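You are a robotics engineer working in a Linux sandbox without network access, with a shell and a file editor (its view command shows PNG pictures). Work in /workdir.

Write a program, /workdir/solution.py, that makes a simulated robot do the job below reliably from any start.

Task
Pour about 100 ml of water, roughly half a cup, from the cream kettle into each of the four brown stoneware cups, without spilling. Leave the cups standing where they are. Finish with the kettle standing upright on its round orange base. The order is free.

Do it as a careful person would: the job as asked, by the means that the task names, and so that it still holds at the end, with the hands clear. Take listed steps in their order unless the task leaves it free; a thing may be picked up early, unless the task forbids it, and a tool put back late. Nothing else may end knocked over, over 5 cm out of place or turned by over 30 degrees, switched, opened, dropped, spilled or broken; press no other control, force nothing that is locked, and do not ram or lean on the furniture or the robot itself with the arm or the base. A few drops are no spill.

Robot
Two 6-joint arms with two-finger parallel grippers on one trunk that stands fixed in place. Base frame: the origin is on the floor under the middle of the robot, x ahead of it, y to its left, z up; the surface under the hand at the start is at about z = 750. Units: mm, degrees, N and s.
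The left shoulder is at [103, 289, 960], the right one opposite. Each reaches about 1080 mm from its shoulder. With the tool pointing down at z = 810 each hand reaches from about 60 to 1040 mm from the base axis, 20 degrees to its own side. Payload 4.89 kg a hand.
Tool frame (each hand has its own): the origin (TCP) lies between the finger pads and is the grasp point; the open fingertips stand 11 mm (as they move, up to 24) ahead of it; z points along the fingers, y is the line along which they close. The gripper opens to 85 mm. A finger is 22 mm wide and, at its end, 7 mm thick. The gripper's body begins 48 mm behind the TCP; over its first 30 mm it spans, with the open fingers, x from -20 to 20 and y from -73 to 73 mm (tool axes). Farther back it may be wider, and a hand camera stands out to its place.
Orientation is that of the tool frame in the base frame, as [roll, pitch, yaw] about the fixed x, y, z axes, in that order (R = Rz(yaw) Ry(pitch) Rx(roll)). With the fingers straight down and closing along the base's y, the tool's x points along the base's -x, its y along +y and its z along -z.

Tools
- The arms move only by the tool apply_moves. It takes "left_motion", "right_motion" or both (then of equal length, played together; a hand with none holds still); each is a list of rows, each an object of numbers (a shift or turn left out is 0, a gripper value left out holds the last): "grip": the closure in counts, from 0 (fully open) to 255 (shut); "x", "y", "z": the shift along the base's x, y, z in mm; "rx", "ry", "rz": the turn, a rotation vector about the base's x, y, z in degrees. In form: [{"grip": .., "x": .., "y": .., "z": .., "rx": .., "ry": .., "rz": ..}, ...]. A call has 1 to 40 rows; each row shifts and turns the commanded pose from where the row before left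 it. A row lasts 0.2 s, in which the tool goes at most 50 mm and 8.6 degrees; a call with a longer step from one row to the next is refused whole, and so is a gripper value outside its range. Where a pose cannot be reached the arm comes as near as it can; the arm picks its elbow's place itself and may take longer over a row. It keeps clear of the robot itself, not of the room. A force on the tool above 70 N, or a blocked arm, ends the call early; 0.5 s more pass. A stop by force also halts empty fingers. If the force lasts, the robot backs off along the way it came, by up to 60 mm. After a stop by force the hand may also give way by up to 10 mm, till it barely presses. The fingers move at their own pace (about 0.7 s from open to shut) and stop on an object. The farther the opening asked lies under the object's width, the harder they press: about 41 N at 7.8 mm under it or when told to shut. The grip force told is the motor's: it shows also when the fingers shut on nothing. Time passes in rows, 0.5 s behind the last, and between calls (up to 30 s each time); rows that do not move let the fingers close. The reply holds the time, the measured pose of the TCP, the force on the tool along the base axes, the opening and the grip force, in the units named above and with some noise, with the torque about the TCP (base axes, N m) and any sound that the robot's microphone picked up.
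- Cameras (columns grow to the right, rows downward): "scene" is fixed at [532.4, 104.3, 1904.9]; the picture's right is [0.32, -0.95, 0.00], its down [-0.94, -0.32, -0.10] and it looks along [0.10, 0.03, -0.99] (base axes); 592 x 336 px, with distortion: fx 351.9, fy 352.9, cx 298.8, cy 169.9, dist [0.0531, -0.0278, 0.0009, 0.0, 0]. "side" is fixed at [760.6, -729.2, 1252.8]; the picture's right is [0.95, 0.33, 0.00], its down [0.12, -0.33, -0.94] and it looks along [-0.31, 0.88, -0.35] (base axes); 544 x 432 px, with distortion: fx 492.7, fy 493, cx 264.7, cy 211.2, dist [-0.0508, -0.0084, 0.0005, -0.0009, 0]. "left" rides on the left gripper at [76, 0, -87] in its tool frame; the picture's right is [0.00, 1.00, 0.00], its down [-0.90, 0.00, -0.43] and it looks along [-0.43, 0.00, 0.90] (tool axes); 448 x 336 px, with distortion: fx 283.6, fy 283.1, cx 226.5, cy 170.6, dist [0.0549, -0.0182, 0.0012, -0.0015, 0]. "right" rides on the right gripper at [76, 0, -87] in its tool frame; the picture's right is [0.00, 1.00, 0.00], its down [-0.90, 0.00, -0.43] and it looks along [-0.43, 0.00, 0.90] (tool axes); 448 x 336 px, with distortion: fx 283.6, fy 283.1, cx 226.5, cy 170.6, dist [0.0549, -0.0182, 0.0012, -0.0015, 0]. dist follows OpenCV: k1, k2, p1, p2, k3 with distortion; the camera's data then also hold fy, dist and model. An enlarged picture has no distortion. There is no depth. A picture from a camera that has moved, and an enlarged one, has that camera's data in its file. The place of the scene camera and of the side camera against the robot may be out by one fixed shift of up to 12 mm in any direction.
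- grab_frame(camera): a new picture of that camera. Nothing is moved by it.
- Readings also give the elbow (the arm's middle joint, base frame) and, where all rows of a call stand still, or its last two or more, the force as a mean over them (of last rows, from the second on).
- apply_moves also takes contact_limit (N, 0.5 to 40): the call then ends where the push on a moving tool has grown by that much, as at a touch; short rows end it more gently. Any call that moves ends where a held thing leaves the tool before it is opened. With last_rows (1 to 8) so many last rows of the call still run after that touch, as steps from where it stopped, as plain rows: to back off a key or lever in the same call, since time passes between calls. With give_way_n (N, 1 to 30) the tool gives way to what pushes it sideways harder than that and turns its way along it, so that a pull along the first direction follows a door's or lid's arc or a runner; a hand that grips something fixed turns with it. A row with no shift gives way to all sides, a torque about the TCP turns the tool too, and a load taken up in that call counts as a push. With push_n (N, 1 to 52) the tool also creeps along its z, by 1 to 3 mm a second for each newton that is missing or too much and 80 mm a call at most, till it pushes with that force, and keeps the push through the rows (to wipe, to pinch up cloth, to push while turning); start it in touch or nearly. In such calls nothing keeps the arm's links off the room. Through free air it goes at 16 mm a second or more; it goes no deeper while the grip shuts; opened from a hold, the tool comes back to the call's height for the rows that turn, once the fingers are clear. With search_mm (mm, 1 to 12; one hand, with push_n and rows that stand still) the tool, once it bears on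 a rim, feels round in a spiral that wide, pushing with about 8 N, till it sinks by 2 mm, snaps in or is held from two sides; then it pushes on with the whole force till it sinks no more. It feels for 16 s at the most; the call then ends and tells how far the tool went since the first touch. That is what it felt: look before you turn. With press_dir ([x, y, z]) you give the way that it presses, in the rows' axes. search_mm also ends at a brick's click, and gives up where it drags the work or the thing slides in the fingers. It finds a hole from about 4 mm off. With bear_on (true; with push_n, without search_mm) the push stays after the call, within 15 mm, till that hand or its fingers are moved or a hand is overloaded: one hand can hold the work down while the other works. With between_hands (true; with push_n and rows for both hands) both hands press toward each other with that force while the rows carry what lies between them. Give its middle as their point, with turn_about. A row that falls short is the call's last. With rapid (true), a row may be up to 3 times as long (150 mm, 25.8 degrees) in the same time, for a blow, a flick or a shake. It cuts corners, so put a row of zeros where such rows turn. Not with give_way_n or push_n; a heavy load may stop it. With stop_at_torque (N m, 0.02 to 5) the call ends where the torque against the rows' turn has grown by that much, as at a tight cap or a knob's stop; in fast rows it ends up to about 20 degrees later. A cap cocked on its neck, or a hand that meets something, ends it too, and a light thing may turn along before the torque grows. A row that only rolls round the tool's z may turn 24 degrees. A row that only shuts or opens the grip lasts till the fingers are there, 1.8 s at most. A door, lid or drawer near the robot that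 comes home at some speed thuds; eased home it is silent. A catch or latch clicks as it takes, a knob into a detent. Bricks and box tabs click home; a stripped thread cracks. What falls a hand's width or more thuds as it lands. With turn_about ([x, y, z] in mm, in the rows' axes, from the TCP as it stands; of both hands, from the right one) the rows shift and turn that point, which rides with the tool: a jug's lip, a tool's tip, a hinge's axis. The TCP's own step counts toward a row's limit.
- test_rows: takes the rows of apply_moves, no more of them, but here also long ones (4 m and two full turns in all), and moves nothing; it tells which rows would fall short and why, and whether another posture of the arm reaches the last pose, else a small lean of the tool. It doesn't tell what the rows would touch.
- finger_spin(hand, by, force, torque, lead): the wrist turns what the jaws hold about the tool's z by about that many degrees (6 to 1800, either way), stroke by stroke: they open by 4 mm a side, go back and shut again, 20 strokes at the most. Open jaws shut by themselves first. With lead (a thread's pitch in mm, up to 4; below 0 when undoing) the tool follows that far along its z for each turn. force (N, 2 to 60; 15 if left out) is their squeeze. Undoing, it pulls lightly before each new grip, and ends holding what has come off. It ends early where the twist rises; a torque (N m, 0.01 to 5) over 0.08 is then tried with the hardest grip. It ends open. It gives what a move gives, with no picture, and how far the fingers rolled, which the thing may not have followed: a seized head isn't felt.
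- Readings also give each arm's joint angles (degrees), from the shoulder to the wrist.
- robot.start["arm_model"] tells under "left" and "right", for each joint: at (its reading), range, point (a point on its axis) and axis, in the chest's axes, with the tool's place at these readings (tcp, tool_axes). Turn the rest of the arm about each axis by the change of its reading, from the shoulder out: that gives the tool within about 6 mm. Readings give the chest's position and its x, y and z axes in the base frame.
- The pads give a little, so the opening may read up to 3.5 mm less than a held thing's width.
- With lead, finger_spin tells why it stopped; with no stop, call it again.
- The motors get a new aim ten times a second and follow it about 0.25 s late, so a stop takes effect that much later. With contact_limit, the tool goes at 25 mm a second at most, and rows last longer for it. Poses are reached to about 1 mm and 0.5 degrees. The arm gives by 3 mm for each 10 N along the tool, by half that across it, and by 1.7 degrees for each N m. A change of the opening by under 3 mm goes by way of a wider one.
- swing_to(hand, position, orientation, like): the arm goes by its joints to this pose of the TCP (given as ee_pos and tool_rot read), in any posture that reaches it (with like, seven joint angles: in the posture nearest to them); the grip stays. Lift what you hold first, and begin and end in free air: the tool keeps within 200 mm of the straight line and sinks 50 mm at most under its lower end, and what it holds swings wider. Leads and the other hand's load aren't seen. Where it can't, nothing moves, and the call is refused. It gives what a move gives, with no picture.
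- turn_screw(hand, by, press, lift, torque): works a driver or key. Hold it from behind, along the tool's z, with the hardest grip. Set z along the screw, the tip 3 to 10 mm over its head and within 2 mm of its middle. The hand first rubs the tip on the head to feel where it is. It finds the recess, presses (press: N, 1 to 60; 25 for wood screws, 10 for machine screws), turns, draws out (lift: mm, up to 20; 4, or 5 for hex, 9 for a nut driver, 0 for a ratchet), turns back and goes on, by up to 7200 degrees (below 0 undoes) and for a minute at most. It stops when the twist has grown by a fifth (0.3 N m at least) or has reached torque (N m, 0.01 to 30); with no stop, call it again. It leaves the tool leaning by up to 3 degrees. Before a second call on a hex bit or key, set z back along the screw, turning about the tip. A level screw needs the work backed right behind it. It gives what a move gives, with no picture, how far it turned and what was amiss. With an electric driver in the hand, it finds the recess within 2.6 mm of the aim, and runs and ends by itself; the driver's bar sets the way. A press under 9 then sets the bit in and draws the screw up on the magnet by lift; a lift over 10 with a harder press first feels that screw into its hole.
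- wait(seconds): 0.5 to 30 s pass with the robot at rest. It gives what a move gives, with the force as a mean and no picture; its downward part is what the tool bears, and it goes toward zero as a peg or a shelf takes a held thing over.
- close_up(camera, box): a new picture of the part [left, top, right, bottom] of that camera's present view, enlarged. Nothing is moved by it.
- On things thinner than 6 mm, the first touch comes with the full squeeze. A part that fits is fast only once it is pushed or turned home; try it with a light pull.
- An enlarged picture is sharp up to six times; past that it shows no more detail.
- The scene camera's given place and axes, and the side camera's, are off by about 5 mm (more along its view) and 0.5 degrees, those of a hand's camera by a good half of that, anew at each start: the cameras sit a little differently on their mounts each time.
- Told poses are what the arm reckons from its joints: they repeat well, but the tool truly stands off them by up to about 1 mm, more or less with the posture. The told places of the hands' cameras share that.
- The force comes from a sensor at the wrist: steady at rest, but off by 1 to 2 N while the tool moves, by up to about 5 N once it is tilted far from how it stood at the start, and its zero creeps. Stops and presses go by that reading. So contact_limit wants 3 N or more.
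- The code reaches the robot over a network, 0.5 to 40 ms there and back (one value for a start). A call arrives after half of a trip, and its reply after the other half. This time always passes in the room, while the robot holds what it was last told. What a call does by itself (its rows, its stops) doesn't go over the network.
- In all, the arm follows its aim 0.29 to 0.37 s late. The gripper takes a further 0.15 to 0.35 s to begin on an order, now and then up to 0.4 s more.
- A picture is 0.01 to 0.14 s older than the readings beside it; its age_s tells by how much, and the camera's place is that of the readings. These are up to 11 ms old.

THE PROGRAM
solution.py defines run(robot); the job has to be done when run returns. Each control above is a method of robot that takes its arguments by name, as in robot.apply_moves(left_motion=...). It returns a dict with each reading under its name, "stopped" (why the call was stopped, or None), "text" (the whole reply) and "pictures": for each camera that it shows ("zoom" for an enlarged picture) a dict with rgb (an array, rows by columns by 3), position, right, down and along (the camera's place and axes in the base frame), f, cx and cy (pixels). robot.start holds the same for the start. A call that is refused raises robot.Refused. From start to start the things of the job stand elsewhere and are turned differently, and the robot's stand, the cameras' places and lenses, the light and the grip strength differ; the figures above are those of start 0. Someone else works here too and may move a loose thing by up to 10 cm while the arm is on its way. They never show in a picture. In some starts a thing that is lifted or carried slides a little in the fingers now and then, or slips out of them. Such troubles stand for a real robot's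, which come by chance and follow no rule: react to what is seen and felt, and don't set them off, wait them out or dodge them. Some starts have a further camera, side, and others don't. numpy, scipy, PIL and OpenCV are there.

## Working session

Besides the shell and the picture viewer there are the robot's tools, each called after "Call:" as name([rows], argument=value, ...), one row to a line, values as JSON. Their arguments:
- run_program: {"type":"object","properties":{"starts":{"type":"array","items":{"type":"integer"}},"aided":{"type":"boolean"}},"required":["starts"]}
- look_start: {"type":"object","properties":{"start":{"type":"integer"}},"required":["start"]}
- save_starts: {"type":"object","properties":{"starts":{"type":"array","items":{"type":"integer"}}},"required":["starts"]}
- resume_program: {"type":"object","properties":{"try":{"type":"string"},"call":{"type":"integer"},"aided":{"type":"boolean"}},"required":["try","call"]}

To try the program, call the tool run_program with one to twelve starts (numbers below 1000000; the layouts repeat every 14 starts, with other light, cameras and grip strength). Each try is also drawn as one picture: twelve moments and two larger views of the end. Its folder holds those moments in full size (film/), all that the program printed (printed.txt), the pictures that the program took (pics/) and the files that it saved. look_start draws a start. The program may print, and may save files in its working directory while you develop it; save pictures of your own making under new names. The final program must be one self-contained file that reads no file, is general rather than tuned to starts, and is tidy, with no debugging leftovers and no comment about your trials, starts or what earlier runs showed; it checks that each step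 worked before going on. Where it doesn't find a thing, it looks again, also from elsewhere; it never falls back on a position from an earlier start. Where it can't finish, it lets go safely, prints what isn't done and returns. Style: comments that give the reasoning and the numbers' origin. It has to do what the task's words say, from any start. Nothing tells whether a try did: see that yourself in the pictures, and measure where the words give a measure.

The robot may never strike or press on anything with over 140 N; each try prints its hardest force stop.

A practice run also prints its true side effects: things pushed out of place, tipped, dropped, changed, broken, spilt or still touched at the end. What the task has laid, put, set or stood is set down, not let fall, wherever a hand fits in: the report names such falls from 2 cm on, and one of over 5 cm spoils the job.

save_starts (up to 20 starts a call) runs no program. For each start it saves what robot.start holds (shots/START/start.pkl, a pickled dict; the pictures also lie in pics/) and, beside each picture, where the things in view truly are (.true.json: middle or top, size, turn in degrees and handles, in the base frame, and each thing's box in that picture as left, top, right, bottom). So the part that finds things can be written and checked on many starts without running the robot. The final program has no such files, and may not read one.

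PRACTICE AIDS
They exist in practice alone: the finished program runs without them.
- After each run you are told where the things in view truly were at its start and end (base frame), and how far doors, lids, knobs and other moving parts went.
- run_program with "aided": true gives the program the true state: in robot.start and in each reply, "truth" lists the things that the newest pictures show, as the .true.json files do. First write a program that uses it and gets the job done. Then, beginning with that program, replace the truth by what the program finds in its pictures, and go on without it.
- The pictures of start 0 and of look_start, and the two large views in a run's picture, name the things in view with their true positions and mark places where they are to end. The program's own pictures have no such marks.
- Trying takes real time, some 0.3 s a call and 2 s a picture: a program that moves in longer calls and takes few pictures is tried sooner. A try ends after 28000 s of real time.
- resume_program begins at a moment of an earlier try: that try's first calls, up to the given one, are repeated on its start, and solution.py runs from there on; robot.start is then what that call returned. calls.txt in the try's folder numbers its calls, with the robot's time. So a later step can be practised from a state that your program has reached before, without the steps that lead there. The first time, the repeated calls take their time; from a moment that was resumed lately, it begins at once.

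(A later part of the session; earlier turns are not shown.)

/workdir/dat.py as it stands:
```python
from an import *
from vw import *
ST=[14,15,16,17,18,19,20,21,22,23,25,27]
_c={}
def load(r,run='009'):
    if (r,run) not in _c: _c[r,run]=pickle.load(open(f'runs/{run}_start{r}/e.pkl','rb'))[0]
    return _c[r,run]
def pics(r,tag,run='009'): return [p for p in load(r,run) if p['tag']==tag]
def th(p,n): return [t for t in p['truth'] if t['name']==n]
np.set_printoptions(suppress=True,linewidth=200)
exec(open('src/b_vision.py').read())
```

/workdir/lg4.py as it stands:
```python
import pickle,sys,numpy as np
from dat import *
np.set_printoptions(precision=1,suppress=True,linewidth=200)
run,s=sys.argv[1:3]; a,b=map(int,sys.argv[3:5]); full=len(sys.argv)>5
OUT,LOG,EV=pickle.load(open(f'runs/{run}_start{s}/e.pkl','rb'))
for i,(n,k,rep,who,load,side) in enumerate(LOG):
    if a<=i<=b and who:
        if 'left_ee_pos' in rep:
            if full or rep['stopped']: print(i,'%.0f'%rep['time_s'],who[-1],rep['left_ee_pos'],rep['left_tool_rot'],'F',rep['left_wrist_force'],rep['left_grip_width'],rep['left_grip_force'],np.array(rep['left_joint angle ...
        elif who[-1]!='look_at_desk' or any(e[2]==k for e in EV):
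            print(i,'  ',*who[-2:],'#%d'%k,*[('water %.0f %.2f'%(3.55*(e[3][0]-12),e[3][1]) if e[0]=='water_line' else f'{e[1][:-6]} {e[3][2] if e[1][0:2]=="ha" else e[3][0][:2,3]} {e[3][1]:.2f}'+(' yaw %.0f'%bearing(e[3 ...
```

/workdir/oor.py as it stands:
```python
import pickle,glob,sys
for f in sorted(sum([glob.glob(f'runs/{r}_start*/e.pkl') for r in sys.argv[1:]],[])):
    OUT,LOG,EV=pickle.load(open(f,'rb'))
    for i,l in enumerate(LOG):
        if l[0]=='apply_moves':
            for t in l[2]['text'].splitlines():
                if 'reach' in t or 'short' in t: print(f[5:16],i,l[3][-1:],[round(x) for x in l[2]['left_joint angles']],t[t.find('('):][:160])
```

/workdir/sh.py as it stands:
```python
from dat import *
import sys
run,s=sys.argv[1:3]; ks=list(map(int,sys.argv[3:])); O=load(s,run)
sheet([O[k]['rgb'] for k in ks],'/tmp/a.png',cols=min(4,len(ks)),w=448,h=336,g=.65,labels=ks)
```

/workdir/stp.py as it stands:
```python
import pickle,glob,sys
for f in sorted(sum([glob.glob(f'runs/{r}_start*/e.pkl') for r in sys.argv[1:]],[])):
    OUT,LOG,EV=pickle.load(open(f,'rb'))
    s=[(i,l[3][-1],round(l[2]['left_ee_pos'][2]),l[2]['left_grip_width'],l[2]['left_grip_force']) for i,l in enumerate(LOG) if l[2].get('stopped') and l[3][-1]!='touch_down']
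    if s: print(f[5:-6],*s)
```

```bash
cd /workdir && python lg4.py 025 74 0 400 | grep -E "look_down|take|touch" | cut -c1-170; python lg4.py 025 72 110 400 1 | cut -c1-150; python sh.py 025 74 41 42
```

```text
14    take look_down_on_kettle #8 lid [487.6 -43.4] 0.68 heading [487.6 -43.4] 0.69 yaw -148
17    hold take #9 handle [ 0.  -1.2] 0.83 yaw -148
48    touch_down look_at_load #20 handle [0.8 6.2 9.8 1.4] 0.78 yaw -91
50 115 touch_down [686.2, -5.7, 861.7] [-175.8, 60.5, -176.6] F [1.8, 1.8, -7.0] 14.8 35.8 [ 32  50   0 100 206 116  19] STOP
56    take look_down_on_kettle #21 lid [ 697.2 -102.8] 0.66 heading [ 697.2 -102.8] 0.69 yaw -92
59    hold take #22 handle [-1.8 -1. ] 0.75 yaw -92
106    touch_down look_at_load #39 handle [0.5 8.5 9.8 1.7] 0.83 yaw 179
108 255 touch_down [734.7, -144.2, 868.4] [-174.6, 59.8, 93.9] F [-1.7, 0.1, -7.6] 14.3 35.8 [ 17  57   0  71 152  33 -58] STOP
110    touch_down look_at_load #40 handle [ 0.2 10.  12.2  1.4] 0.84 yaw -179
112 261 touch_down [734.9, -142.0, 865.9] [-175.8, 62.9, 92.3] F [-0.7, 1.3, -7.0] 14.8 35.8 [ 17  59   0  71 156  30 -58] STOP
118    take look_down_on_kettle #41 lid [ 638.8 -160. ] 0.82 heading [ 638.8 -160. ] 0.27 yaw 177
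121    hold take #42 handle [-1.2  0. ] 0.70 yaw 177
148    touch_down look_at_load #53 handle [-0.2 -1.2  4.5  1.2] 0.76 yaw -14
150 348 touch_down [716.5, 518.7, 873.3] [-176.8, 54.9, -96.7] F [0.7, 1.4, -7.5] 14.8 36.1 [ -4  40   0 101 160 142  68] STOP
155    seat look_down_on_kettle #54 lid [810.1 505.4] 0.78 lid [810.6 505.9] 0.80 heading [810.6 505.9] 0.76 yaw -13
110 240 look_past_kettle [571.2, -37.9, 993.0] [179.3, 50.3, -150.1] F [0.0, -0.9, -7.3] 14.9 39.7 [ 46  30   0  92 138 138  69] 
111    fill look_past_kettle #43 rim [623.5  75.5] 0.95 water 92 0.92
112    hold look_at_load #44 handle [1.  8.2 4.  0.9] 0.78 yaw -59
113 244 look_past_kettle [807.8, 303.7, 993.2] [-179.2, 49.5, -119.7] F [-0.9, -1.4, -7.2] 14.9 40.1 [ 12  37   0  81 139 136  63] 
114    seat look_past_kettle #45 base [814.2 503.2] 0.78
115 247 set_down [718.4, 506.7, 997.2] [179.7, 53.9, -102.7] F [-1.8, -1.7, -7.4] 14.9 40.3 [ -3  28   0  98 146 141  65] 
116    touch_down look_at_load #46 handle [ 2.5 10.   8.2  2.1] 0.72 yaw -12
117 249 touch_down [718.2, 503.9, 997.3] [-176.3, 58.5, -98.9] F [-2.0, -1.9, -6.8] 14.9 39.7 [ -2  29   0  99 151 146  65] 
118 256 touch_down [717.6, 504.0, 884.7] [-175.9, 58.8, -97.9] F [-2.8, -1.0, -5.6] 14.9 39.6 [ -2  41   0 102 164 146  66] STOP
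119 258 set_down [718.8, 504.3, 902.4] [-175.9, 58.3, -97.9] F [-1.8, -1.6, -7.0] 14.9 39.4 [ -2  39   0 102 162 146  66] 
120    touch_down look_at_load #47 handle [ 1.2 10.   8.5  1.6] 0.75 yaw -10
121 259 touch_down [717.8, 510.1, 902.2] [-176.8, 58.6, -99.7] F [-2.1, -1.9, -6.8] 14.9 39.5 [ -2  39   0 102 165 145  64] 
122 262 touch_down [719.1, 509.4, 885.7] [-176.6, 58.6, -99.6] F [-2.4, -2.2, -6.2] 14.9 40.1 [ -2  40   0 102 167 145  64] STOP
123 264 set_down [719.3, 509.6, 903.3] [-176.8, 58.6, -99.7] F [-1.6, -1.6, -7.0] 14.9 39.8 [ -2  39   0 102 164 145  64] 
124    touch_down look_at_load #48 handle [ 1.2 10.5  8.5  1.4] 0.73 yaw -11
125 265 touch_down [716.6, 498.2, 903.1] [-177.6, 58.5, -100.4] F [-1.9, -1.4, -6.5] 14.9 39.1 [ -1  38   0 102 162 146  66] 
126 268 touch_down [716.8, 498.4, 887.1] [-175.9, 58.6, -98.8] F [-1.2, -0.8, -3.2] 14.9 40.3 [ -1  40   0 102 165 146  66] STOP
127 270 set_down [716.7, 498.1, 904.6] [-178.0, 58.6, -100.6] F [-1.9, -1.6, -7.1] 14.9 40.0 [ -1  38   0 102 162 146  66] 
128    touch_down look_at_load #49 handle [ 2.5 10.   8.2  2.1] 0.72 yaw -11
129 271 touch_down [712.8, 506.0, 904.6] [-176.2, 58.1, -98.6] F [-2.0, -1.6, -6.7] 14.9 39.8 [ -2  38   0 103 163 145  66] 
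130 274 touch_down [712.2, 505.7, 879.6] [-175.2, 58.8, -97.5] F [-1.8, -1.0, -3.3] 14.9 40.2 [ -2  41   0 103 167 146  66] STOP
131 275 withdraw [712.4, 506.0, 879.6] [-175.5, 58.0, -97.8] F [-2.1, -1.4, 2.9] 31.2 0.1 [ -2  40   0 103 166 145  66] 
132 277 withdraw [701.7, 460.3, 907.8] [-175.6, 58.0, -97.8] F [-1.7, -0.9, 2.9] 31.2 0.1 [  2  36   0 103 156 147  73] 
133 279 withdraw [701.8, 460.1, 978.1] [-175.6, 58.0, -97.8] F [-2.0, -1.6, 2.4] 31.2 0.1 [  2  29   0 101 147 147  73] 
134 281 look_down_on_kettle [786.5, 441.2, 1050.5] [-180.0, 30.3, -101.0] F [-1.8, -0.7, 1.2] 31.2 0.2 [ -3  30   0  72 110 119  74] 
135    seat look_down_on_kettle #50 lid [813.4 502.6] 0.63 lid [811.5 501.8] 0.73 heading [811.5 501.8] 0.61 yaw -13
136 283 recover [786.5, 441.3, 1050.7] [-179.9, 30.3, -101.0] F [-1.1, -0.4, 1.2] 31.2 0.0 [ -3  30   0  72 110 119  74] 
137 284 recover [786.5, 441.3, 1050.7] [-179.9, 30.3, -101.0] F [-1.5, -0.4, 1.2] 31.2 0.1 [ -3  30   0  72 110 119  74] 
138 287 rest [360.4, 330.2, 1090.1] [-179.8, 0.1, 179.7] F [0.3, -0.3, -0.3] 31.2 0.1 [ -9 -30   0 119  90  90  -9] 
139 289 finish [360.4, 330.2, 1090.2] [-179.8, 0.0, 179.8] F [0.2, -0.1, 0.0] 85.2 0.0 [ -9 -30   0 119  90  90  -9] 
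```

View /tmp/a.png

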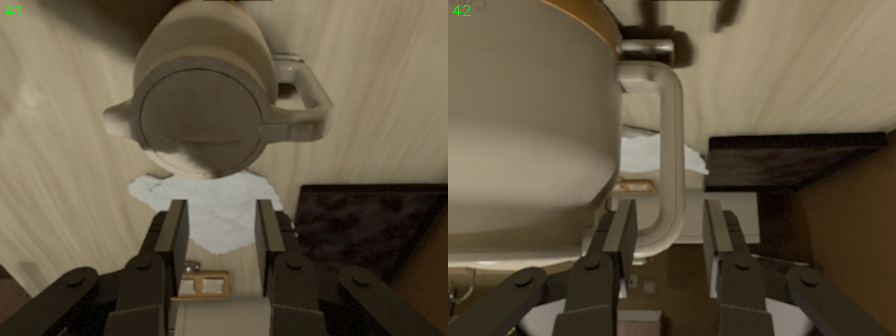

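Call:
run_program(starts=[1076,2077,3078,4079,5080,6081,7082,8083,9084,10085,11086,12087])

```text
start 1076: the program ran to its end; ended at 281 s after 128 calls; force stops 0; side effects: none; picture: runs/026_start1076/film.png
truly, at the start (base frame, mm): electric kettle middle [864.0, -108.0, 824.0], turned 146.0 degrees; stoneware cup middle [977.0, 143.0, 785.0], turned 179.0 degrees; stoneware cup middle [832.0, 132.0, 785.0], turned 77.0 degrees; stoneware cup middle [727.0, 211.0, 785.0], turned 104.0 degrees; stoneware cup middle [499.0, 88.0, 785.0], turned -67.0 degrees; kettle base top [862.0, 555.0, 766.0], turned -90.0 degrees; mobile phone middle [613.0, 479.0, 755.0], turned -84.0 degrees; kettle lid button middle [818.0, -77.0, 898.0], slid to -0.0 (shut 0.0, open 3.0); earbud case lid middle [732.0, 546.0, 770.0], turned to -0.0 degrees (shut 0.0, open 100.0); earbud case middle [732.0, 546.0, 757.0], turned -66.0 degrees; lipstick middle [775.0, 553.0, 755.0], turned -74.0 degrees; kettle lid middle [878.0, -117.0, 896.0], turned to 0.0 degrees (shut 0.0, open 80.0); kettle cord middle [794.0, 615.0, 753.0]; kettle switch middle [813.0, -73.0, 765.0], turned to -0.0 degrees (shut 0.0, open 14.0); kettle base middle [862.0, 555.0, 764.0], turned -90.0 degrees; cleaning cloth middle [695.0, -361.0, 755.0], its own corners [[547.0, -312.0, 751.0], [683.0, -495.0, 751.0], [825.0, -414.0, 775.0], [694.0, -242.0, 773.0]], 66% lying open
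truly, at the end (base frame, mm): electric kettle middle [847.0, 560.0, 840.0], turned 169.0 degrees; stoneware cup middle [977.0, 143.0, 785.0], turned 179.0 degrees; stoneware cup middle [832.0, 132.0, 785.0], turned 77.0 degrees; stoneware cup middle [727.0, 211.0, 785.0], turned 104.0 degrees; stoneware cup middle [499.0, 88.0, 785.0], turned -67.0 degrees; kettle base top [862.0, 555.0, 766.0], turned -90.0 degrees; tea bag middle [547.0, -610.0, 760.0]; teaspoon middle [582.0, -528.0, 757.0], turned -2.0 degrees; mobile phone middle [613.0, 479.0, 755.0], turned -84.0 degrees
truly, parts that move: kettle lid button slides from 0 (shut) to 3 (open) mm: -0 at the start, -0 to -0 on the way, -0 at the end; earbud case lid turns from 0 (shut) to 100 (open) degrees: -0 at the start, -0 to -0 on the way, -0 at the end; kettle lid turns from 0 (shut) to 80 (open) degrees: 0 at the start, 0 to 0 on the way, 0 at the end; kettle switch turns from 0 (shut) to 14 (open) degrees: -0 at the start, -0 to -0 on the way, 0 at the end; desk light switch rocker turns from -7 (shut) to 7 (open) degrees: 7 at the start, 7 to 7 on the way, 7 at the end
Done: cup 1 holds about 98 ml.
Done: cup 2 holds about 100 ml.
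Done: cup 3 holds about 103 ml.
Done: cup 4 holds about 97 ml.
Done: the kettle is on its base.

start 2077: the program ran to its end; ended at 232 s after 113 calls; force stops 0; side effects: none; picture: runs/026_start2077/film.png
truly, at the start (base frame, mm): electric kettle middle [731.0, -87.0, 824.0], turned 44.0 degrees; stoneware cup middle [791.0, 155.0, 785.0], turned 127.0 degrees; stoneware cup middle [966.0, 98.0, 785.0], turned -177.0 degrees; stoneware cup middle [527.0, 110.0, 785.0], turned -14.0 degrees; stoneware cup middle [671.0, 84.0, 785.0], turned -111.0 degrees; kettle base top [834.0, 367.0, 766.0], turned -173.0 degrees; kettle lid middle [719.0, -98.0, 896.0], turned to 0.0 degrees (shut 0.0, open 80.0); kettle lid button middle [771.0, -48.0, 898.0], slid to -0.0 (shut 0.0, open 3.0); kettle switch middle [776.0, -44.0, 765.0], turned to -0.0 degrees (shut 0.0, open 14.0); mobile phone middle [613.0, 429.0, 755.0], turned -84.0 degrees; earbud case lid middle [732.0, 496.0, 770.0], turned to -0.0 degrees (shut 0.0, open 100.0); earbud case middle [732.0, 496.0, 757.0], turned -66.0 degrees; cleaning cloth middle [695.0, -411.0, 755.0], its own corners [[547.0, -362.0, 751.0], [683.0, -545.0, 751.0], [825.0, -464.0, 775.0], [694.0, -292.0, 773.0]], 66% lying open
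truly, at the end (base frame, mm): electric kettle middle [829.0, 381.0, 840.0], turned 119.0 degrees; stoneware cup middle [791.0, 155.0, 785.0], turned 127.0 degrees; stoneware cup middle [966.0, 98.0, 785.0], turned -177.0 degrees; stoneware cup middle [527.0, 110.0, 785.0], turned -14.0 degrees; stoneware cup middle [671.0, 84.0, 785.0], turned -111.0 degrees; kettle base top [835.0, 367.0, 766.0], turned -173.0 degrees; desk light switch rocker middle [130.0, 584.0, 1143.0], turned to 7.0 degrees (shut -7.0, open 7.0); mobile phone middle [613.0, 429.0, 755.0], turned -84.0 degrees; tea bag middle [547.0, -660.0, 760.0]; teaspoon middle [582.0, -578.0, 757.0], turned -2.0 degrees
truly, parts that move: kettle lid turns from 0 (shut) to 80 (open) degrees: 0 at the start, 0 to 0 on the way, 0 at the end; kettle lid button slides from 0 (shut) to 3 (open) mm: -0 at the start, -0 to -0 on the way, -0 at the end; kettle switch turns from 0 (shut) to 14 (open) degrees: -0 at the start, -0 to -0 on the way, 0 at the end; earbud case lid turns from 0 (shut) to 100 (open) degrees: -0 at the start, -0 to -0 on the way, -0 at the end; desk light switch rocker turns from -7 (shut) to 7 (open) degrees: 7 at the start, 7 to 7 on the way, 7 at the end
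Done: cup 1 holds about 97 ml.
Done: cup 2 holds about 98 ml.
Done: cup 3 holds about 101 ml.
Done: cup 4 holds about 101 ml.
Done: the kettle is on its base.

start 3078: the program ran to its end; ended at 326 s after 146 calls; force stops 0; side effects: none; picture: runs/026_start3078/film.png
truly, at the start (base frame, mm): electric kettle middle [864.0, -108.0, 824.0], turned 146.0 degrees; stoneware cup middle [977.0, 143.0, 785.0], turned 179.0 degrees; stoneware cup middle [832.0, 132.0, 785.0], turned 77.0 degrees; stoneware cup middle [727.0, 211.0, 785.0], turned 104.0 degrees; stoneware cup middle [499.0, 88.0, 785.0], turned -67.0 degrees; kettle base top [862.0, 555.0, 766.0], turned -90.0 degrees; kettle lid button middle [818.0, -77.0, 898.0], slid to -0.0 (shut 0.0, open 3.0); kettle lid middle [878.0, -117.0, 896.0], turned to 0.0 degrees (shut 0.0, open 80.0); kettle switch middle [813.0, -73.0, 765.0], turned to -0.0 degrees (shut 0.0, open 14.0); cleaning cloth middle [695.0, -361.0, 755.0], its own corners [[547.0, -312.0, 751.0], [683.0, -495.0, 751.0], [825.0, -414.0, 775.0], [694.0, -242.0, 773.0]], 66% lying open; mobile phone middle [613.0, 479.0, 755.0], turned -84.0 degrees
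truly, at the end (base frame, mm): electric kettle middle [847.0, 556.0, 840.0], turned 169.0 degrees; stoneware cup middle [977.0, 143.0, 785.0], turned 179.0 degrees; stoneware cup middle [832.0, 132.0, 785.0], turned 77.0 degrees; stoneware cup middle [727.0, 211.0, 785.0], turned 104.0 degrees; stoneware cup middle [499.0, 88.0, 785.0], turned -67.0 degrees; kettle base top [862.0, 555.0, 766.0], turned -90.0 degrees; tea bag middle [547.0, -610.0, 760.0]; teaspoon middle [582.0, -528.0, 757.0], turned -2.0 degrees; mobile phone middle [613.0, 479.0, 755.0], turned -84.0 degrees
truly, parts that move: kettle lid button slides from 0 (shut) to 3 (open) mm: -0 at the start, -0 to -0 on the way, -0 at the end; kettle lid turns from 0 (shut) to 80 (open) degrees: 0 at the start, 0 to 0 on the way, 0 at the end; kettle switch turns from 0 (shut) to 14 (open) degrees: -0 at the start, -0 to -0 on the way, 0 at the end; earbud case lid turns from 0 (shut) to 100 (open) degrees: -0 at the start, -0 to -0 on the way, -0 at the end
Done: cup 1 holds about 94 ml.
Done: cup 2 holds about 99 ml.
Done: cup 3 holds about 102 ml.
Done: cup 4 holds about 95 ml.
Done: the kettle is on its base.

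start 4079: the program ran to its end; ended at 228 s after 108 calls; force stops 0; side effects: none; picture: runs/026_start4079/film.png
truly, at the start (base frame, mm): electric kettle middle [731.0, -87.0, 824.0], turned 44.0 degrees; stoneware cup middle [791.0, 155.0, 785.0], turned 127.0 degrees; stoneware cup middle [966.0, 98.0, 785.0], turned -177.0 degrees; stoneware cup middle [527.0, 110.0, 785.0], turned -14.0 degrees; stoneware cup middle [671.0, 84.0, 785.0], turned -111.0 degrees; kettle base top [834.0, 367.0, 766.0], turned -173.0 degrees; kettle lid middle [719.0, -98.0, 896.0], turned to 0.0 degrees (shut 0.0, open 80.0); mobile phone middle [613.0, 429.0, 755.0], turned -84.0 degrees; earbud case lid middle [732.0, 496.0, 770.0], turned to -0.0 degrees (shut 0.0, open 100.0); kettle lid button middle [772.0, -48.0, 898.0], slid to -0.0 (shut 0.0, open 3.0); earbud case middle [732.0, 496.0, 757.0], turned -66.0 degrees; lipstick middle [774.0, 503.0, 755.0], turned -74.0 degrees; kettle base middle [834.0, 367.0, 764.0], turned -173.0 degrees; kettle cord middle [839.0, 523.0, 761.0]
truly, at the end (base frame, mm): electric kettle middle [825.0, 379.0, 840.0], turned 123.0 degrees; stoneware cup middle [791.0, 155.0, 785.0], turned 127.0 degrees; stoneware cup middle [966.0, 98.0, 785.0], turned -177.0 degrees; stoneware cup middle [527.0, 110.0, 785.0], turned -14.0 degrees; stoneware cup middle [671.0, 84.0, 785.0], turned -111.0 degrees; kettle base top [834.0, 366.0, 766.0], turned -173.0 degrees; desk light switch rocker middle [130.0, 585.0, 1143.0], turned to 7.0 degrees (shut -7.0, open 7.0); mobile phone middle [613.0, 429.0, 755.0], turned -84.0 degrees; tea bag middle [547.0, -660.0, 760.0]; teaspoon middle [582.0, -578.0, 757.0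], turned -2.0 degrees
truly, parts that move: kettle lid turns from 0 (shut) to 80 (open) degrees: 0 at the start, 0 to 0 on the way, 0 at the end; earbud case lid turns from 0 (shut) to 100 (open) degrees: -0 at the start, -0 to -0 on the way, -0 at the end; kettle lid button slides from 0 (shut) to 3 (open) mm: -0 at the start, -0 to -0 on the way, -0 at the end; desk light switch rocker turns from -7 (shut) to 7 (open) degrees: 7 at the start, 7 to 7 on the way, 7 at the end; kettle switch turns from 0 (shut) to 14 (open) degrees: -0 at the start, -0 to -0 on the way, 0 at the end
Done: cup 1 holds about 96 ml.
Done: cup 2 holds about 100 ml.
Done: cup 3 holds about 98 ml.
Done: cup 4 holds about 98 ml.
Done: the kettle is on its base.

start 5080: the program ran to its end; ended at 366 s after 172 calls; force stops 0; side effects: none; picture: runs/026_start5080/film.png
truly, at the start (base frame, mm): electric kettle middle [864.0, -108.0, 824.0], turned 146.0 degrees; stoneware cup middle [977.0, 143.0, 785.0], turned 179.0 degrees; stoneware cup middle [832.0, 132.0, 785.0], turned 77.0 degrees; stoneware cup middle [727.0, 211.0, 785.0], turned 104.0 degrees; stoneware cup middle [499.0, 88.0, 785.0], turned -67.0 degrees; kettle base top [862.0, 555.0, 766.0], turned -90.0 degrees; mobile phone middle [613.0, 479.0, 755.0], turned -84.0 degrees; tea bag middle [547.0, -610.0, 760.0]; teaspoon middle [582.0, -528.0, 757.0], turned -2.0 degrees; tea bag middle [610.0, -608.0, 760.0]; bamboo dish middle [610.0, -608.0, 757.0], turned -89.0 degrees; earbud case lid middle [732.0, 546.0, 770.0], turned to -0.0 degrees (shut 0.0, open 100.0); earbud case middle [732.0, 546.0, 757.0], turned -66.0 degrees; tea bag middle [673.0, -606.0, 760.0]; lipstick middle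 [775.0, 553.0, 755.0], turned -74.0 degrees
truly, at the end (base frame, mm): electric kettle middle [848.0, 559.0, 840.0], turned 167.0 degrees; stoneware cup middle [977.0, 143.0, 785.0], turned 179.0 degrees; stoneware cup middle [832.0, 132.0, 785.0], turned 77.0 degrees; stoneware cup middle [727.0, 211.0, 785.0], turned 104.0 degrees; stoneware cup middle [499.0, 88.0, 785.0], turned -67.0 degrees; kettle base top [862.0, 555.0, 766.0], turned -90.0 degrees; desk light switch rocker middle [130.0, 634.0, 1143.0], turned to 7.0 degrees (shut -7.0, open 7.0); tea bag middle [547.0, -610.0, 760.0]; teaspoon middle [582.0, -528.0, 757.0], turned -2.0 degrees; mobile phone middle [613.0, 479.0, 755.0], turned -84.0 degrees
truly, parts that move: earbud case lid turns from 0 (shut) to 100 (open) degrees: -0 at the start, -0 to -0 on the way, -0 at the end; desk light switch rocker turns from -7 (shut) to 7 (open) degrees: 7 at the start, 7 to 7 on the way, 7 at the end; kettle lid turns from 0 (shut) to 80 (open) degrees: 0 at the start, 0 to 0 on the way, 0 at the end; kettle lid button slides from 0 (shut) to 3 (open) mm: -0 at the start, -0 to -0 on the way, -0 at the end; kettle switch turns from 0 (shut) to 14 (open) degrees: -0 at the start, -0 to -0 on the way, 0 at the end
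Done: cup 1 holds about 96 ml.
Done: cup 2 holds about 101 ml.
Done: cup 3 holds about 94 ml.
Done: cup 4 holds about 101 ml.
Done: the kettle is on its base.

start 6081: the program ran to its end; ended at 223 s after 109 calls; force stops 0; side effects: none; picture: runs/026_start6081/film.png
truly, at the start (base frame, mm): electric kettle middle [731.0, -87.0, 824.0], turned 44.0 degrees; stoneware cup middle [791.0, 155.0, 785.0], turned 127.0 degrees; stoneware cup middle [966.0, 98.0, 785.0], turned -177.0 degrees; stoneware cup middle [527.0, 110.0, 785.0], turned -14.0 degrees; stoneware cup middle [671.0, 84.0, 785.0], turned -111.0 degrees; kettle base top [834.0, 367.0, 766.0], turned -173.0 degrees; kettle lid middle [719.0, -98.0, 896.0], turned to 0.0 degrees (shut 0.0, open 80.0); kettle lid button middle [771.0, -48.0, 898.0], slid to -0.0 (shut 0.0, open 3.0); mobile phone middle [613.0, 429.0, 755.0], turned -84.0 degrees; kettle switch middle [776.0, -44.0, 765.0], turned to -0.0 degrees (shut 0.0, open 14.0)
truly, at the end (base frame, mm): electric kettle middle [826.0, 379.0, 840.0], turned 120.0 degrees; stoneware cup middle [791.0, 155.0, 785.0], turned 127.0 degrees; stoneware cup middle [966.0, 98.0, 785.0], turned -177.0 degrees; stoneware cup middle [527.0, 110.0, 785.0], turned -14.0 degrees; stoneware cup middle [671.0, 84.0, 785.0], turned -111.0 degrees; kettle base top [834.0, 367.0, 766.0], turned -173.0 degrees; mobile phone middle [613.0, 429.0, 755.0], turned -84.0 degrees; tea bag middle [547.0, -660.0, 760.0]; teaspoon middle [582.0, -578.0, 757.0], turned -2.0 degrees
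truly, parts that move: kettle lid turns from 0 (shut) to 80 (open) degrees: 0 at the start, 0 to 0 on the way, 0 at the end; kettle lid button slides from 0 (shut) to 3 (open) mm: -0 at the start, -0 to -0 on the way, -0 at the end; kettle switch turns from 0 (shut) to 14 (open) degrees: -0 at the start, -0 to -0 on the way, 0 at the end; top desk drawer slides from 0 (shut) to 360 (open) mm: 0 at the start, 0 to 0 on the way, 0 at the end; earbud case lid turns from 0 (shut) to 100 (open) degrees: -0 at the start, -0 to -0 on the way, -0 at the end
Done: cup 1 holds about 101 ml.
Done: cup 2 holds about 104 ml.
Done: cup 3 holds about 96 ml.
Done: cup 4 holds about 102 ml.
Done: the kettle is on its base.

start 7082: the program ran to its end; ended at 289 s after 131 calls; force stops 0; side effects: none; picture: runs/026_start7082/film.png
truly, at the start (base frame, mm): electric kettle middle [864.0, -108.0, 824.0], turned 146.0 degrees; stoneware cup middle [977.0, 143.0, 785.0], turned 179.0 degrees; stoneware cup middle [832.0, 132.0, 785.0], turned 77.0 degrees; stoneware cup middle [727.0, 211.0, 785.0], turned 104.0 degrees; stoneware cup middle [499.0, 88.0, 785.0], turned -67.0 degrees; kettle base top [862.0, 555.0, 766.0], turned -90.0 degrees; kettle lid button middle [818.0, -77.0, 898.0], slid to -0.0 (shut 0.0, open 3.0); mobile phone middle [613.0, 479.0, 755.0], turned -84.0 degrees; kettle lid middle [878.0, -117.0, 896.0], turned to 0.0 degrees (shut 0.0, open 80.0); kettle switch middle [813.0, -73.0, 765.0], turned to -0.0 degrees (shut 0.0, open 14.0); cleaning cloth middle [695.0, -361.0, 755.0], its own corners [[547.0, -312.0, 751.0], [683.0, -495.0, 751.0], [825.0, -414.0, 775.0], [694.0, -242.0, 773.0]], 66% lying open; earbud case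 lid middle [732.0, 546.0, 770.0], turned to -0.0 degrees (shut 0.0, open 100.0); earbud case middle [732.0, 546.0, 757.0], turned -66.0 degrees
truly, at the end (base frame, mm): electric kettle middle [848.0, 559.0, 840.0], turned 163.0 degrees; stoneware cup middle [977.0, 143.0, 785.0], turned 179.0 degrees; stoneware cup middle [832.0, 132.0, 785.0], turned 77.0 degrees; stoneware cup middle [727.0, 211.0, 785.0], turned 104.0 degrees; stoneware cup middle [499.0, 88.0, 785.0], turned -67.0 degrees; kettle base top [862.0, 555.0, 766.0], turned -90.0 degrees; tea bag middle [547.0, -610.0, 760.0]; teaspoon middle [582.0, -528.0, 757.0], turned -2.0 degrees; mobile phone middle [613.0, 479.0, 755.0], turned -84.0 degrees
truly, parts that move: kettle lid button slides from 0 (shut) to 3 (open) mm: -0 at the start, -0 to -0 on the way, -0 at the end; kettle lid turns from 0 (shut) to 80 (open) degrees: 0 at the start, 0 to 0 on the way, 0 at the end; kettle switch turns from 0 (shut) to 14 (open) degrees: -0 at the start, -0 to -0 on the way, 0 at the end; earbud case lid turns from 0 (shut) to 100 (open) degrees: -0 at the start, -0 to -0 on the way, -0 at the end
Done: cup 1 holds about 93 ml.
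Done: cup 2 holds about 99 ml.
Done: cup 3 holds about 91 ml.
Done: cup 4 holds about 96 ml.
Done: the kettle is on its base.

start 8083: the program ran to its end; ended at 284 s after 133 calls; force stops 0; side effects: none; picture: runs/026_start8083/film.png
truly, at the start (base frame, mm): electric kettle middle [731.0, -87.0, 824.0], turned 44.0 degrees; stoneware cup middle [791.0, 155.0, 785.0], turned 127.0 degrees; stoneware cup middle [966.0, 98.0, 785.0], turned -177.0 degrees; stoneware cup middle [527.0, 110.0, 785.0], turned -14.0 degrees; stoneware cup middle [671.0, 84.0, 785.0], turned -111.0 degrees; kettle base top [834.0, 367.0, 766.0], turned -173.0 degrees; kettle lid middle [719.0, -98.0, 896.0], turned to 0.0 degrees (shut 0.0, open 80.0); kettle lid button middle [772.0, -48.0, 898.0], slid to -0.0 (shut 0.0, open 3.0); mobile phone middle [613.0, 429.0, 755.0], turned -84.0 degrees; earbud case lid middle [732.0, 496.0, 770.0], turned to -0.0 degrees (shut 0.0, open 100.0)
truly, at the end (base frame, mm): electric kettle middle [829.0, 382.0, 840.0], turned 115.0 degrees; stoneware cup middle [791.0, 155.0, 785.0], turned 127.0 degrees; stoneware cup middle [966.0, 98.0, 785.0], turned -177.0 degrees; stoneware cup middle [527.0, 110.0, 785.0], turned -14.0 degrees; stoneware cup middle [671.0, 84.0, 785.0], turned -111.0 degrees; kettle base top [834.0, 367.0, 766.0], turned -173.0 degrees; desk light switch rocker middle [130.0, 585.0, 1143.0], turned to 7.0 degrees (shut -7.0, open 7.0); mobile phone middle [613.0, 429.0, 755.0], turned -84.0 degrees; tea bag middle [547.0, -660.0, 760.0]; teaspoon middle [582.0, -578.0, 757.0], turned -2.0 degrees
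truly, parts that move: kettle lid turns from 0 (shut) to 80 (open) degrees: 0 at the start, 0 to 0 on the way, 0 at the end; kettle lid button slides from 0 (shut) to 3 (open) mm: -0 at the start, -0 to -0 on the way, -0 at the end; earbud case lid turns from 0 (shut) to 100 (open) degrees: -0 at the start, -0 to -0 on the way, -0 at the end; desk light switch rocker turns from -7 (shut) to 7 (open) degrees: 7 at the start, 7 to 7 on the way, 7 at the end; kettle switch turns from 0 (shut) to 14 (open) degrees: -0 at the start, -0 to -0 on the way, 0 at the end
Done: cup 1 holds about 94 ml.
Done: cup 2 holds about 97 ml.
Done: cup 3 holds about 92 ml.
Done: cup 4 holds about 100 ml.
Done: the kettle is on its base.

start 9084: the program ran to its end; ended at 276 s after 130 calls; force stops 0; side effects: none; picture: runs/026_start9084/film.png
truly, at the start (base frame, mm): electric kettle middle [864.0, -108.0, 824.0], turned 146.0 degrees; stoneware cup middle [977.0, 143.0, 785.0], turned 179.0 degrees; stoneware cup middle [832.0, 132.0, 785.0], turned 77.0 degrees; stoneware cup middle [727.0, 211.0, 785.0], turned 104.0 degrees; stoneware cup middle [499.0, 88.0, 785.0], turned -67.0 degrees; kettle base top [862.0, 555.0, 766.0], turned -90.0 degrees; mobile phone middle [613.0, 479.0, 755.0], turned -84.0 degrees; kettle lid button middle [818.0, -77.0, 898.0], slid to -0.0 (shut 0.0, open 3.0); kettle lid middle [878.0, -117.0, 896.0], turned to 0.0 degrees (shut 0.0, open 80.0); earbud case lid middle [732.0, 546.0, 770.0], turned to -0.0 degrees (shut 0.0, open 100.0); earbud case middle [732.0, 546.0, 757.0], turned -66.0 degrees; cleaning cloth middle [695.0, -361.0, 755.0], its own corners [[547.0, -312.0, 751.0], [683.0, -495.0, 751.0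], [825.0, -414.0, 775.0], [694.0, -242.0, 773.0]], 66% lying open; kettle switch middle [813.0, -73.0, 765.0], turned to -0.0 degrees (shut 0.0, open 14.0); lipstick middle [775.0, 553.0, 755.0], turned -74.0 degrees
truly, at the end (base frame, mm): electric kettle middle [845.0, 561.0, 840.0], turned 168.0 degrees; stoneware cup middle [977.0, 143.0, 785.0], turned 179.0 degrees; stoneware cup middle [832.0, 132.0, 785.0], turned 77.0 degrees; stoneware cup middle [727.0, 211.0, 785.0], turned 104.0 degrees; stoneware cup middle [499.0, 88.0, 785.0], turned -67.0 degrees; kettle base top [862.0, 555.0, 766.0], turned -90.0 degrees; tea bag middle [547.0, -610.0, 760.0]; teaspoon middle [582.0, -528.0, 757.0], turned -2.0 degrees; mobile phone middle [613.0, 479.0, 755.0], turned -84.0 degrees
truly, parts that move: kettle lid button slides from 0 (shut) to 3 (open) mm: -0 at the start, -0 to -0 on the way, -0 at the end; kettle lid turns from 0 (shut) to 80 (open) degrees: 0 at the start, 0 to 0 on the way, 0 at the end; earbud case lid turns from 0 (shut) to 100 (open) degrees: -0 at the start, -0 to -0 on the way, -0 at the end; kettle switch turns from 0 (shut) to 14 (open) degrees: -0 at the start, -0 to -0 on the way, 0 at the end
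Done: cup 1 holds about 94 ml.
Done: cup 2 holds about 105 ml.
Done: cup 3 holds about 91 ml.
Done: cup 4 holds about 100 ml.
Done: the kettle is on its base.

start 10085: the program ran to its end; ended at 241 s after 116 calls; force stops 0; side effects: none; picture: runs/026_start10085/film.png
truly, at the start (base frame, mm): electric kettle middle [731.0, -87.0, 824.0], turned 44.0 degrees; stoneware cup middle [791.0, 155.0, 785.0], turned 127.0 degrees; stoneware cup middle [966.0, 98.0, 785.0], turned -177.0 degrees; stoneware cup middle [527.0, 110.0, 785.0], turned -14.0 degrees; stoneware cup middle [671.0, 84.0, 785.0], turned -111.0 degrees; kettle base top [834.0, 367.0, 766.0], turned -173.0 degrees; kettle lid middle [719.0, -98.0, 896.0], turned to 0.0 degrees (shut 0.0, open 80.0); mobile phone middle [613.0, 429.0, 755.0], turned -84.0 degrees; kettle lid button middle [772.0, -48.0, 898.0], slid to -0.0 (shut 0.0, open 3.0); earbud case lid middle [732.0, 496.0, 770.0], turned to -0.0 degrees (shut 0.0, open 100.0); kettle base middle [834.0, 367.0, 764.0], turned -173.0 degrees; earbud case middle [732.0, 496.0, 757.0], turned -66.0 degrees; lipstick middle [774.0, 503.0, 755.0], turned -74.0 degrees; bottle cap middle [1000.0, 523.0, 924.0], turned -52.0 degrees
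truly, at the end (base frame, mm): electric kettle middle [826.0, 378.0, 840.0], turned 119.0 degrees; stoneware cup middle [791.0, 155.0, 785.0], turned 127.0 degrees; stoneware cup middle [966.0, 98.0, 785.0], turned -177.0 degrees; stoneware cup middle [527.0, 110.0, 785.0], turned -14.0 degrees; stoneware cup middle [671.0, 84.0, 785.0], turned -111.0 degrees; kettle base top [833.0, 366.0, 766.0], turned -172.0 degrees; desk light switch rocker middle [130.0, 585.0, 1143.0], turned to 7.0 degrees (shut -7.0, open 7.0); mobile phone middle [613.0, 429.0, 755.0], turned -84.0 degrees; tea bag middle [547.0, -660.0, 760.0]; teaspoon middle [582.0, -578.0, 757.0], turned -2.0 degrees
truly, parts that move: kettle lid turns from 0 (shut) to 80 (open) degrees: 0 at the start, 0 to 0 on the way, 0 at the end; kettle lid button slides from 0 (shut) to 3 (open) mm: -0 at the start, -0 to -0 on the way, -0 at the end; earbud case lid turns from 0 (shut) to 100 (open) degrees: -0 at the start, -0 to -0 on the way, -0 at the end; desk light switch rocker turns from -7 (shut) to 7 (open) degrees: 7 at the start, 7 to 7 on the way, 7 at the end; kettle switch turns from 0 (shut) to 14 (open) degrees: -0 at the start, -0 to -0 on the way, 0 at the end
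Done: cup 1 holds about 97 ml.
Done: cup 2 holds about 99 ml.
Done: cup 3 holds about 94 ml.
Done: cup 4 holds about 104 ml.
Done: the kettle is on its base.

start 11086: the program ran to its end; ended at 536 s after 234 calls; force stops 0; side effects: none; picture: runs/026_start11086/film.png
truly, at the start (base frame, mm): electric kettle middle [864.0, -108.0, 824.0], turned 146.0 degrees; stoneware cup middle [977.0, 143.0, 785.0], turned 179.0 degrees; stoneware cup middle [832.0, 132.0, 785.0], turned 77.0 degrees; stoneware cup middle [727.0, 211.0, 785.0], turned 104.0 degrees; stoneware cup middle [499.0, 88.0, 785.0], turned -67.0 degrees; kettle base top [862.0, 555.0, 766.0], turned -90.0 degrees; kettle lid button middle [818.0, -76.0, 898.0], slid to -0.0 (shut 0.0, open 3.0); kettle lid middle [878.0, -117.0, 896.0], turned to 0.0 degrees (shut 0.0, open 80.0); mobile phone middle [613.0, 479.0, 755.0], turned -84.0 degrees
truly, at the end (base frame, mm): electric kettle middle [847.0, 559.0, 840.0], turned 157.0 degrees; stoneware cup middle [977.0, 143.0, 785.0], turned 179.0 degrees; stoneware cup middle [832.0, 132.0, 785.0], turned 77.0 degrees; stoneware cup middle [727.0, 211.0, 785.0], turned 104.0 degrees; stoneware cup middle [499.0, 88.0, 785.0], turned -67.0 degrees; kettle base top [862.0, 555.0, 766.0], turned -90.0 degrees; tea bag middle [547.0, -610.0, 760.0]; teaspoon middle [582.0, -528.0, 757.0], turned -2.0 degrees; mobile phone middle [613.0, 479.0, 755.0], turned -84.0 degrees
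truly, parts that move: kettle lid button slides from 0 (shut) to 3 (open) mm: -0 at the start, -0 to -0 on the way, -0 at the end; kettle lid turns from 0 (shut) to 80 (open) degrees: 0 at the start, 0 to 0 on the way, 0 at the end; kettle switch turns from 0 (shut) to 14 (open) degrees: -0 at the start, -0 to -0 on the way, 0 at the end; earbud case lid turns from 0 (shut) to 100 (open) degrees: -0 at the start, -0 to -0 on the way, -0 at the end
Done: cup 1 holds about 92 ml.
Done: cup 2 holds about 95 ml.
Done: cup 3 holds about 95 ml.
Done: cup 4 holds about 92 ml.
Done: the kettle is on its base.

start 12087: the program ran to its end; ended at 229 s after 109 calls; force stops 0; side effects: none; picture: runs/026_start12087/film.png
truly, at the start (base frame, mm): electric kettle middle [731.0, -87.0, 824.0], turned 44.0 degrees; stoneware cup middle [791.0, 155.0, 785.0], turned 127.0 degrees; stoneware cup middle [966.0, 98.0, 785.0], turned -177.0 degrees; stoneware cup middle [527.0, 110.0, 785.0], turned -14.0 degrees; stoneware cup middle [671.0, 84.0, 785.0], turned -111.0 degrees; kettle base top [834.0, 367.0, 766.0], turned -173.0 degrees; kettle lid middle [719.0, -98.0, 896.0], turned to 0.0 degrees (shut 0.0, open 80.0); mobile phone middle [613.0, 429.0, 755.0], turned -84.0 degrees; kettle lid button middle [772.0, -48.0, 898.0], slid to -0.0 (shut 0.0, open 3.0); earbud case lid middle [732.0, 496.0, 770.0], turned to -0.0 degrees (shut 0.0, open 100.0); earbud case middle [732.0, 496.0, 757.0], turned -66.0 degrees
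truly, at the end (base frame, mm): electric kettle middle [827.0, 381.0, 840.0], turned 124.0 degrees; stoneware cup middle [791.0, 155.0, 785.0], turned 127.0 degrees; stoneware cup middle [966.0, 98.0, 785.0], turned -177.0 degrees; stoneware cup middle [527.0, 110.0, 785.0], turned -14.0 degrees; stoneware cup middle [671.0, 84.0, 785.0], turned -111.0 degrees; kettle base top [834.0, 367.0, 766.0], turned -173.0 degrees; mobile phone middle [613.0, 429.0, 755.0], turned -84.0 degrees; tea bag middle [547.0, -660.0, 760.0]; teaspoon middle [582.0, -578.0, 757.0], turned -2.0 degrees
truly, parts that move: kettle lid turns from 0 (shut) to 80 (open) degrees: 0 at the start, 0 to 0 on the way, 0 at the end; kettle lid button slides from 0 (shut) to 3 (open) mm: -0 at the start, -0 to -0 on the way, -0 at the end; earbud case lid turns from 0 (shut) to 100 (open) degrees: -0 at the start, -0 to -0 on the way, -0 at the end; kettle switch turns from 0 (shut) to 14 (open) degrees: -0 at the start, -0 to -0 on the way, 0 at the end; top desk drawer slides from 0 (shut) to 360 (open) mm: 0 at the start, 0 to 0 on the way, 0 at the end
Done: cup 1 holds about 100 ml.
Done: cup 2 holds about 102 ml.
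Done: cup 3 holds about 97 ml.
Done: cup 4 holds about 98 ml.
Done: the kettle is on its base.
```

```bash
cd /workdir; python st.py 026 | cut -c1-170; python stp.py 026 | cut -c1-200 | head -20; python oor.py 026 | head; python lg4.py 026 11086 0 400 | grep -E "look_at_load|STOP|water" | awk '{$1=$1};1' | sed 's/look_at_load//; s/look_past_kettle//; s/handle//' | cut -c1-70
```

```text
026_start10085 t 241 | 69 97 | | 99 | 94 | 104  touch B-1  max slide/lean [1.5  6.5  6.84]
026_start1076 t 281 | 74 98 | 100 | 103 | 97  touch -0 B3  max slide/lean [3.5  1.75 1.7 ]
026_start11086 t 536 | 80 92 | 95 | 90 95 | | 89 92  touch 3 2 1 1 2 B-1  max slide/lean [14.   15.75 12.08]
026_start12087 t 229 | 63 100 | 102 | 97 | 98  touch B2  max slide/lean [1.   1.25 0.88]
026_start2077 t 232 | 75 97 | 98 | 101 | 101  touch B10 B2  max slide/lean [0.5  2.25 2.53]
026_start3078 t 326 | 67 94 | 99 | 102 | 95  touch 3 2 B-2  max slide/lean [ 9.75 10.5   3.8 ]
026_start4079 t 228 | 73 96 | 100 | 98 | 98  touch B-2  max slide/lean [5.75 2.5  2.44]
026_start5080 t 366 | 72 72 96 | 101 | 94 | 101  touch 1 1 B-17 B2  max slide/lean [12.5  12.25  4.04]
026_start6081 t 223 | 80 101 | 104 | 96 | 102  touch B-2  max slide/lean [4.5  2.   2.95]
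026_start7082 t 289 | 70 93 | 99 | 91 | 96  touch 2 B1  max slide/lean [0.5  6.5  8.99]
026_start8083 t 284 | 73 94 | | 97 | 92 | 100  touch 1 B4  max slide/lean [10.   11.    2.95]
026_start9084 t 276 | 71 94 | 105 | 91 | 100  touch 1 B1  max slide/lean [1.5  2.25 4.23]
('wall_score', 'look_at_desk', True) 24 [(0.94, '6081', 6), (0.96, '1076', 6), (0.96, '1076', 6), (0.97, '10085', 7)]
('base_score', 'look_at_desk', True) 12 [(0.9, '7082', 3), (0.91, '3078', 6), (0.92, '10085', 7), (0.92, '5080', 7)]
('lid_score', 'look_at_desk', True) 12 [(0.74, '8083', 5), (0.77, '3078', 6), (0.83, '1076', 6), (0.9, '11086', 8)]
('heading_score', 'look_at_desk', True) 12 [(0.86, '1076', 6), (0.86, '5080', 7), (0.89, '8083', 5), (0.89, '9084', 8)]
('cup_score', 'look_at_desk', True) 48 [(0.63, '4079', 5), (0.63, '8083', 5), (0.68, '2077', 6), (0.7, '1076', 6)]
('fingers_score', 'calibrate', False) 24 [(0.69, '5080', 9), (0.69, '7082', 4), (0.72, '10085', 8), (0.72, '5080', 8)]
('lid_score', 'look_down_on_kettle', False) 50 [(0.38, '3078', 49), (0.41, '11086', 75), (0.49, '4079', 8), (0.57, '2077', 9)]
('heading_score', 'look_down_on_kettle', False) 38 [(0.44, '3078', 12), (0.5, '10085', 10), (0.51, '1076', 12), (0.51, '11086', 15)]
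('handle_score', 'take', False) 26 [(0.69, '11086', 71), (0.73, '8083', 9), (0.76, '5080', 26), (0.77, '11086', 28)]
('handle_score', 'look_at_load', False) 229 [(0.69, '2077', 42), (0.69, '6081', 41), (0.7, '2077', 41), (0.7, '7082', 43)]
('rim_score', 'look_past_kettle', False) 114 [(0.86, '4079', 31), (0.87, '11086', 63), (0.87, '4079', 27), (0.88, '9084', 43)]
('water', 'look_past_kettle', False) [(0.25, '2077', 34), (0.25, '6081', 34), (0.27, '7082', 36)] [(0.8, '12087', 16), (0.82, '3078', 19), (0.84, '5080', 53), (0.86, '908
('cup_score', 'pour', True) 62 [(0.43, '10085', 24), (0.47, '6081', 29), (0.48, '6081', 35), (0.49, '1076', 38)]
('base_score', 'look_past_kettle', False) 12 [(0.72, '6081', 40), (0.74, '4079', 39), (0.76, '12087', 40), (0.77, '2077', 40)]
026_start11086 (25, 'lift', 1089, 85.2, 0.0)
026_start5080 (79, 'lift', 905, 34.0, 0.6)
026_start7082 (20, 'lift', 1090, 85.3, 0.0) (41, 'lift', 946, 17.6, 21.8)
25 37 lift [359.7, 330.0, 1089.3] [180.0, -0.2, -179.9] F [-0.1, -0.1,
27 lift  #13  [ 2.5 -1.5 4.5 9. ] 0.81 yaw -43
30 touch_down  #14  [ 2.8 2.2 6.5 12.1] 0.79 yaw -37
32 58 touch_down [359.9, 330.1, 1089.3] [180.0, -0.2, -179.9] F [0.1, 
47 hold  #17  [2.5 0.2 5. 9.3] 0.81 yaw -41
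49 fill  #18 rim [972.9 142.4] 0.99 water 107 0.07
53 pour  #20  [ 2.2 -1.5 5.5 9.8] 0.80 yaw -69
58 hold  #21  [2.2 2.8 7.5 4. ] 0.85 yaw -62
60 fill  #22 rim [971.4 141.4] 0.99 water 80 0.94
64 pour  #24  [ 1.5 -0.5 8.5 7.3] 0.81 yaw -67
69 hold  #25  [ 1. 3.2 12.8 1.2] 0.88 yaw -61
71 touch_down  #26  [ 1.2 1.2 14.8 10.3] 0.78 yaw -67
73 162 touch_down [825.9, 396.9, 859.3] [-152.8, 61.6, -119.8] F [-2.5
87 hold  #29  [ 2.2 -0.5 5. 9. ] 0.78 yaw -71
89 fill  #30 rim [972.1 143.1] 0.99 water 92 0.97
90 hold  #31  [ 1.5 -0.5 5.2 9.3] 0.78 yaw -97
92 fill  #32 rim [825.6 131.1] 0.92 water 114 0.11
96 pour  #34  [2.2 0. 6.2 7.8] 0.78 yaw -109
102 hold  #35  [ 0.2 -2.5 5. 1.5] 0.85 yaw -104
104 fill  #36 rim [827.4 137.4] 0.92 water 95 0.96
105 hold  #37  [ 1. -4.2 5.5 5.8] 0.86 yaw -141
107 fill  #38 rim [723.6 213.4] 0.94 water 113 0.15
111 pour  #40  [1.2 3.5 8.2 2.7] 0.84 yaw -78
117 hold  #41  [1. 4.2 8. 1.2] 0.86 yaw -76
119 fill  #42 rim [722.6 213.1] 0.94 water 90 0.98
123 pour  #44  [ 1. 2.8 10. 1.7] 0.83 yaw -74
128 hold  #45  [ 0.5 3.5 10. 0.7] 0.83 yaw -73
130 fill  #46 rim [723.9 213.1] 0.94 water 95 0.99
131 hold  #47  [ 1.2 1. 10. 3.7] 0.80 yaw -123
133 fill  #48 rim [494.1 89.1] 0.90 water 55 0.14
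137 pour  #50  [ 1.8 9.5 13.8 2.5] 0.83 yaw -88
139 hold  #51  [ 1.2 12. 14. 2.2] 0.81 yaw -88
141 touch_down  #52  [ 1. 8.5 15.8 7.5] 0.73 yaw -125
143 318 touch_down [671.7, 111.0, 861.2] [-157.7, 64.8, 172.6] F [-0.7
157 hold  #55  [2.8 4. 5.5 9.8] 0.85 yaw -130
159 fill  #56 rim [494.1 90.6] 0.89 water 115 0.16
162 pour  #57  [1.5 7.5 7. 2.5] 0.86 yaw -97
168 hold  #58  [2. 8. 7.2 2.7] 0.85 yaw -97
170 touch_down  #59  [0.8 4.5 8. 4.2] 0.88 yaw -154
172 394 touch_down [655.3, 17.2, 860.2] [-170.9, 57.9, 129.7] F [1.7, 
186 hold  #62  [ 1.8 -1.2 2. 4.2] 0.87 yaw -156
188 fill  #63 rim [493.6 91.6] 0.87 water 89 0.99
192 pour  #65  [1.5 4.8 8. 2.2] 0.79 yaw -126
197 hold  #66  [1.5 4.8 8.2 2.2] 0.80 yaw -126
199 fill  #67 rim [494.6 91.9] 0.89 water 92 0.98
200 hold  #68  [ 0. 14. 11.5 3.2] 0.88 yaw -149
202 touch_down  #69  [ 1.5 7. 12.5 5.7] 0.80 yaw 175
204 472 touch_down [614.7, -144.2, 862.6] [-165.8, 61.7, 104.4] F [2.7
218 hold  #72  [2. 6. 3.2 7.5] 0.80 yaw 174
222 touch_down  #74  [3.8 8.8 3.5 9.3] 0.77 yaw -29
224 521 touch_down [765.9, 577.2, 872.7] [-163.6, 52.1, -95.3] F [-3.4
```

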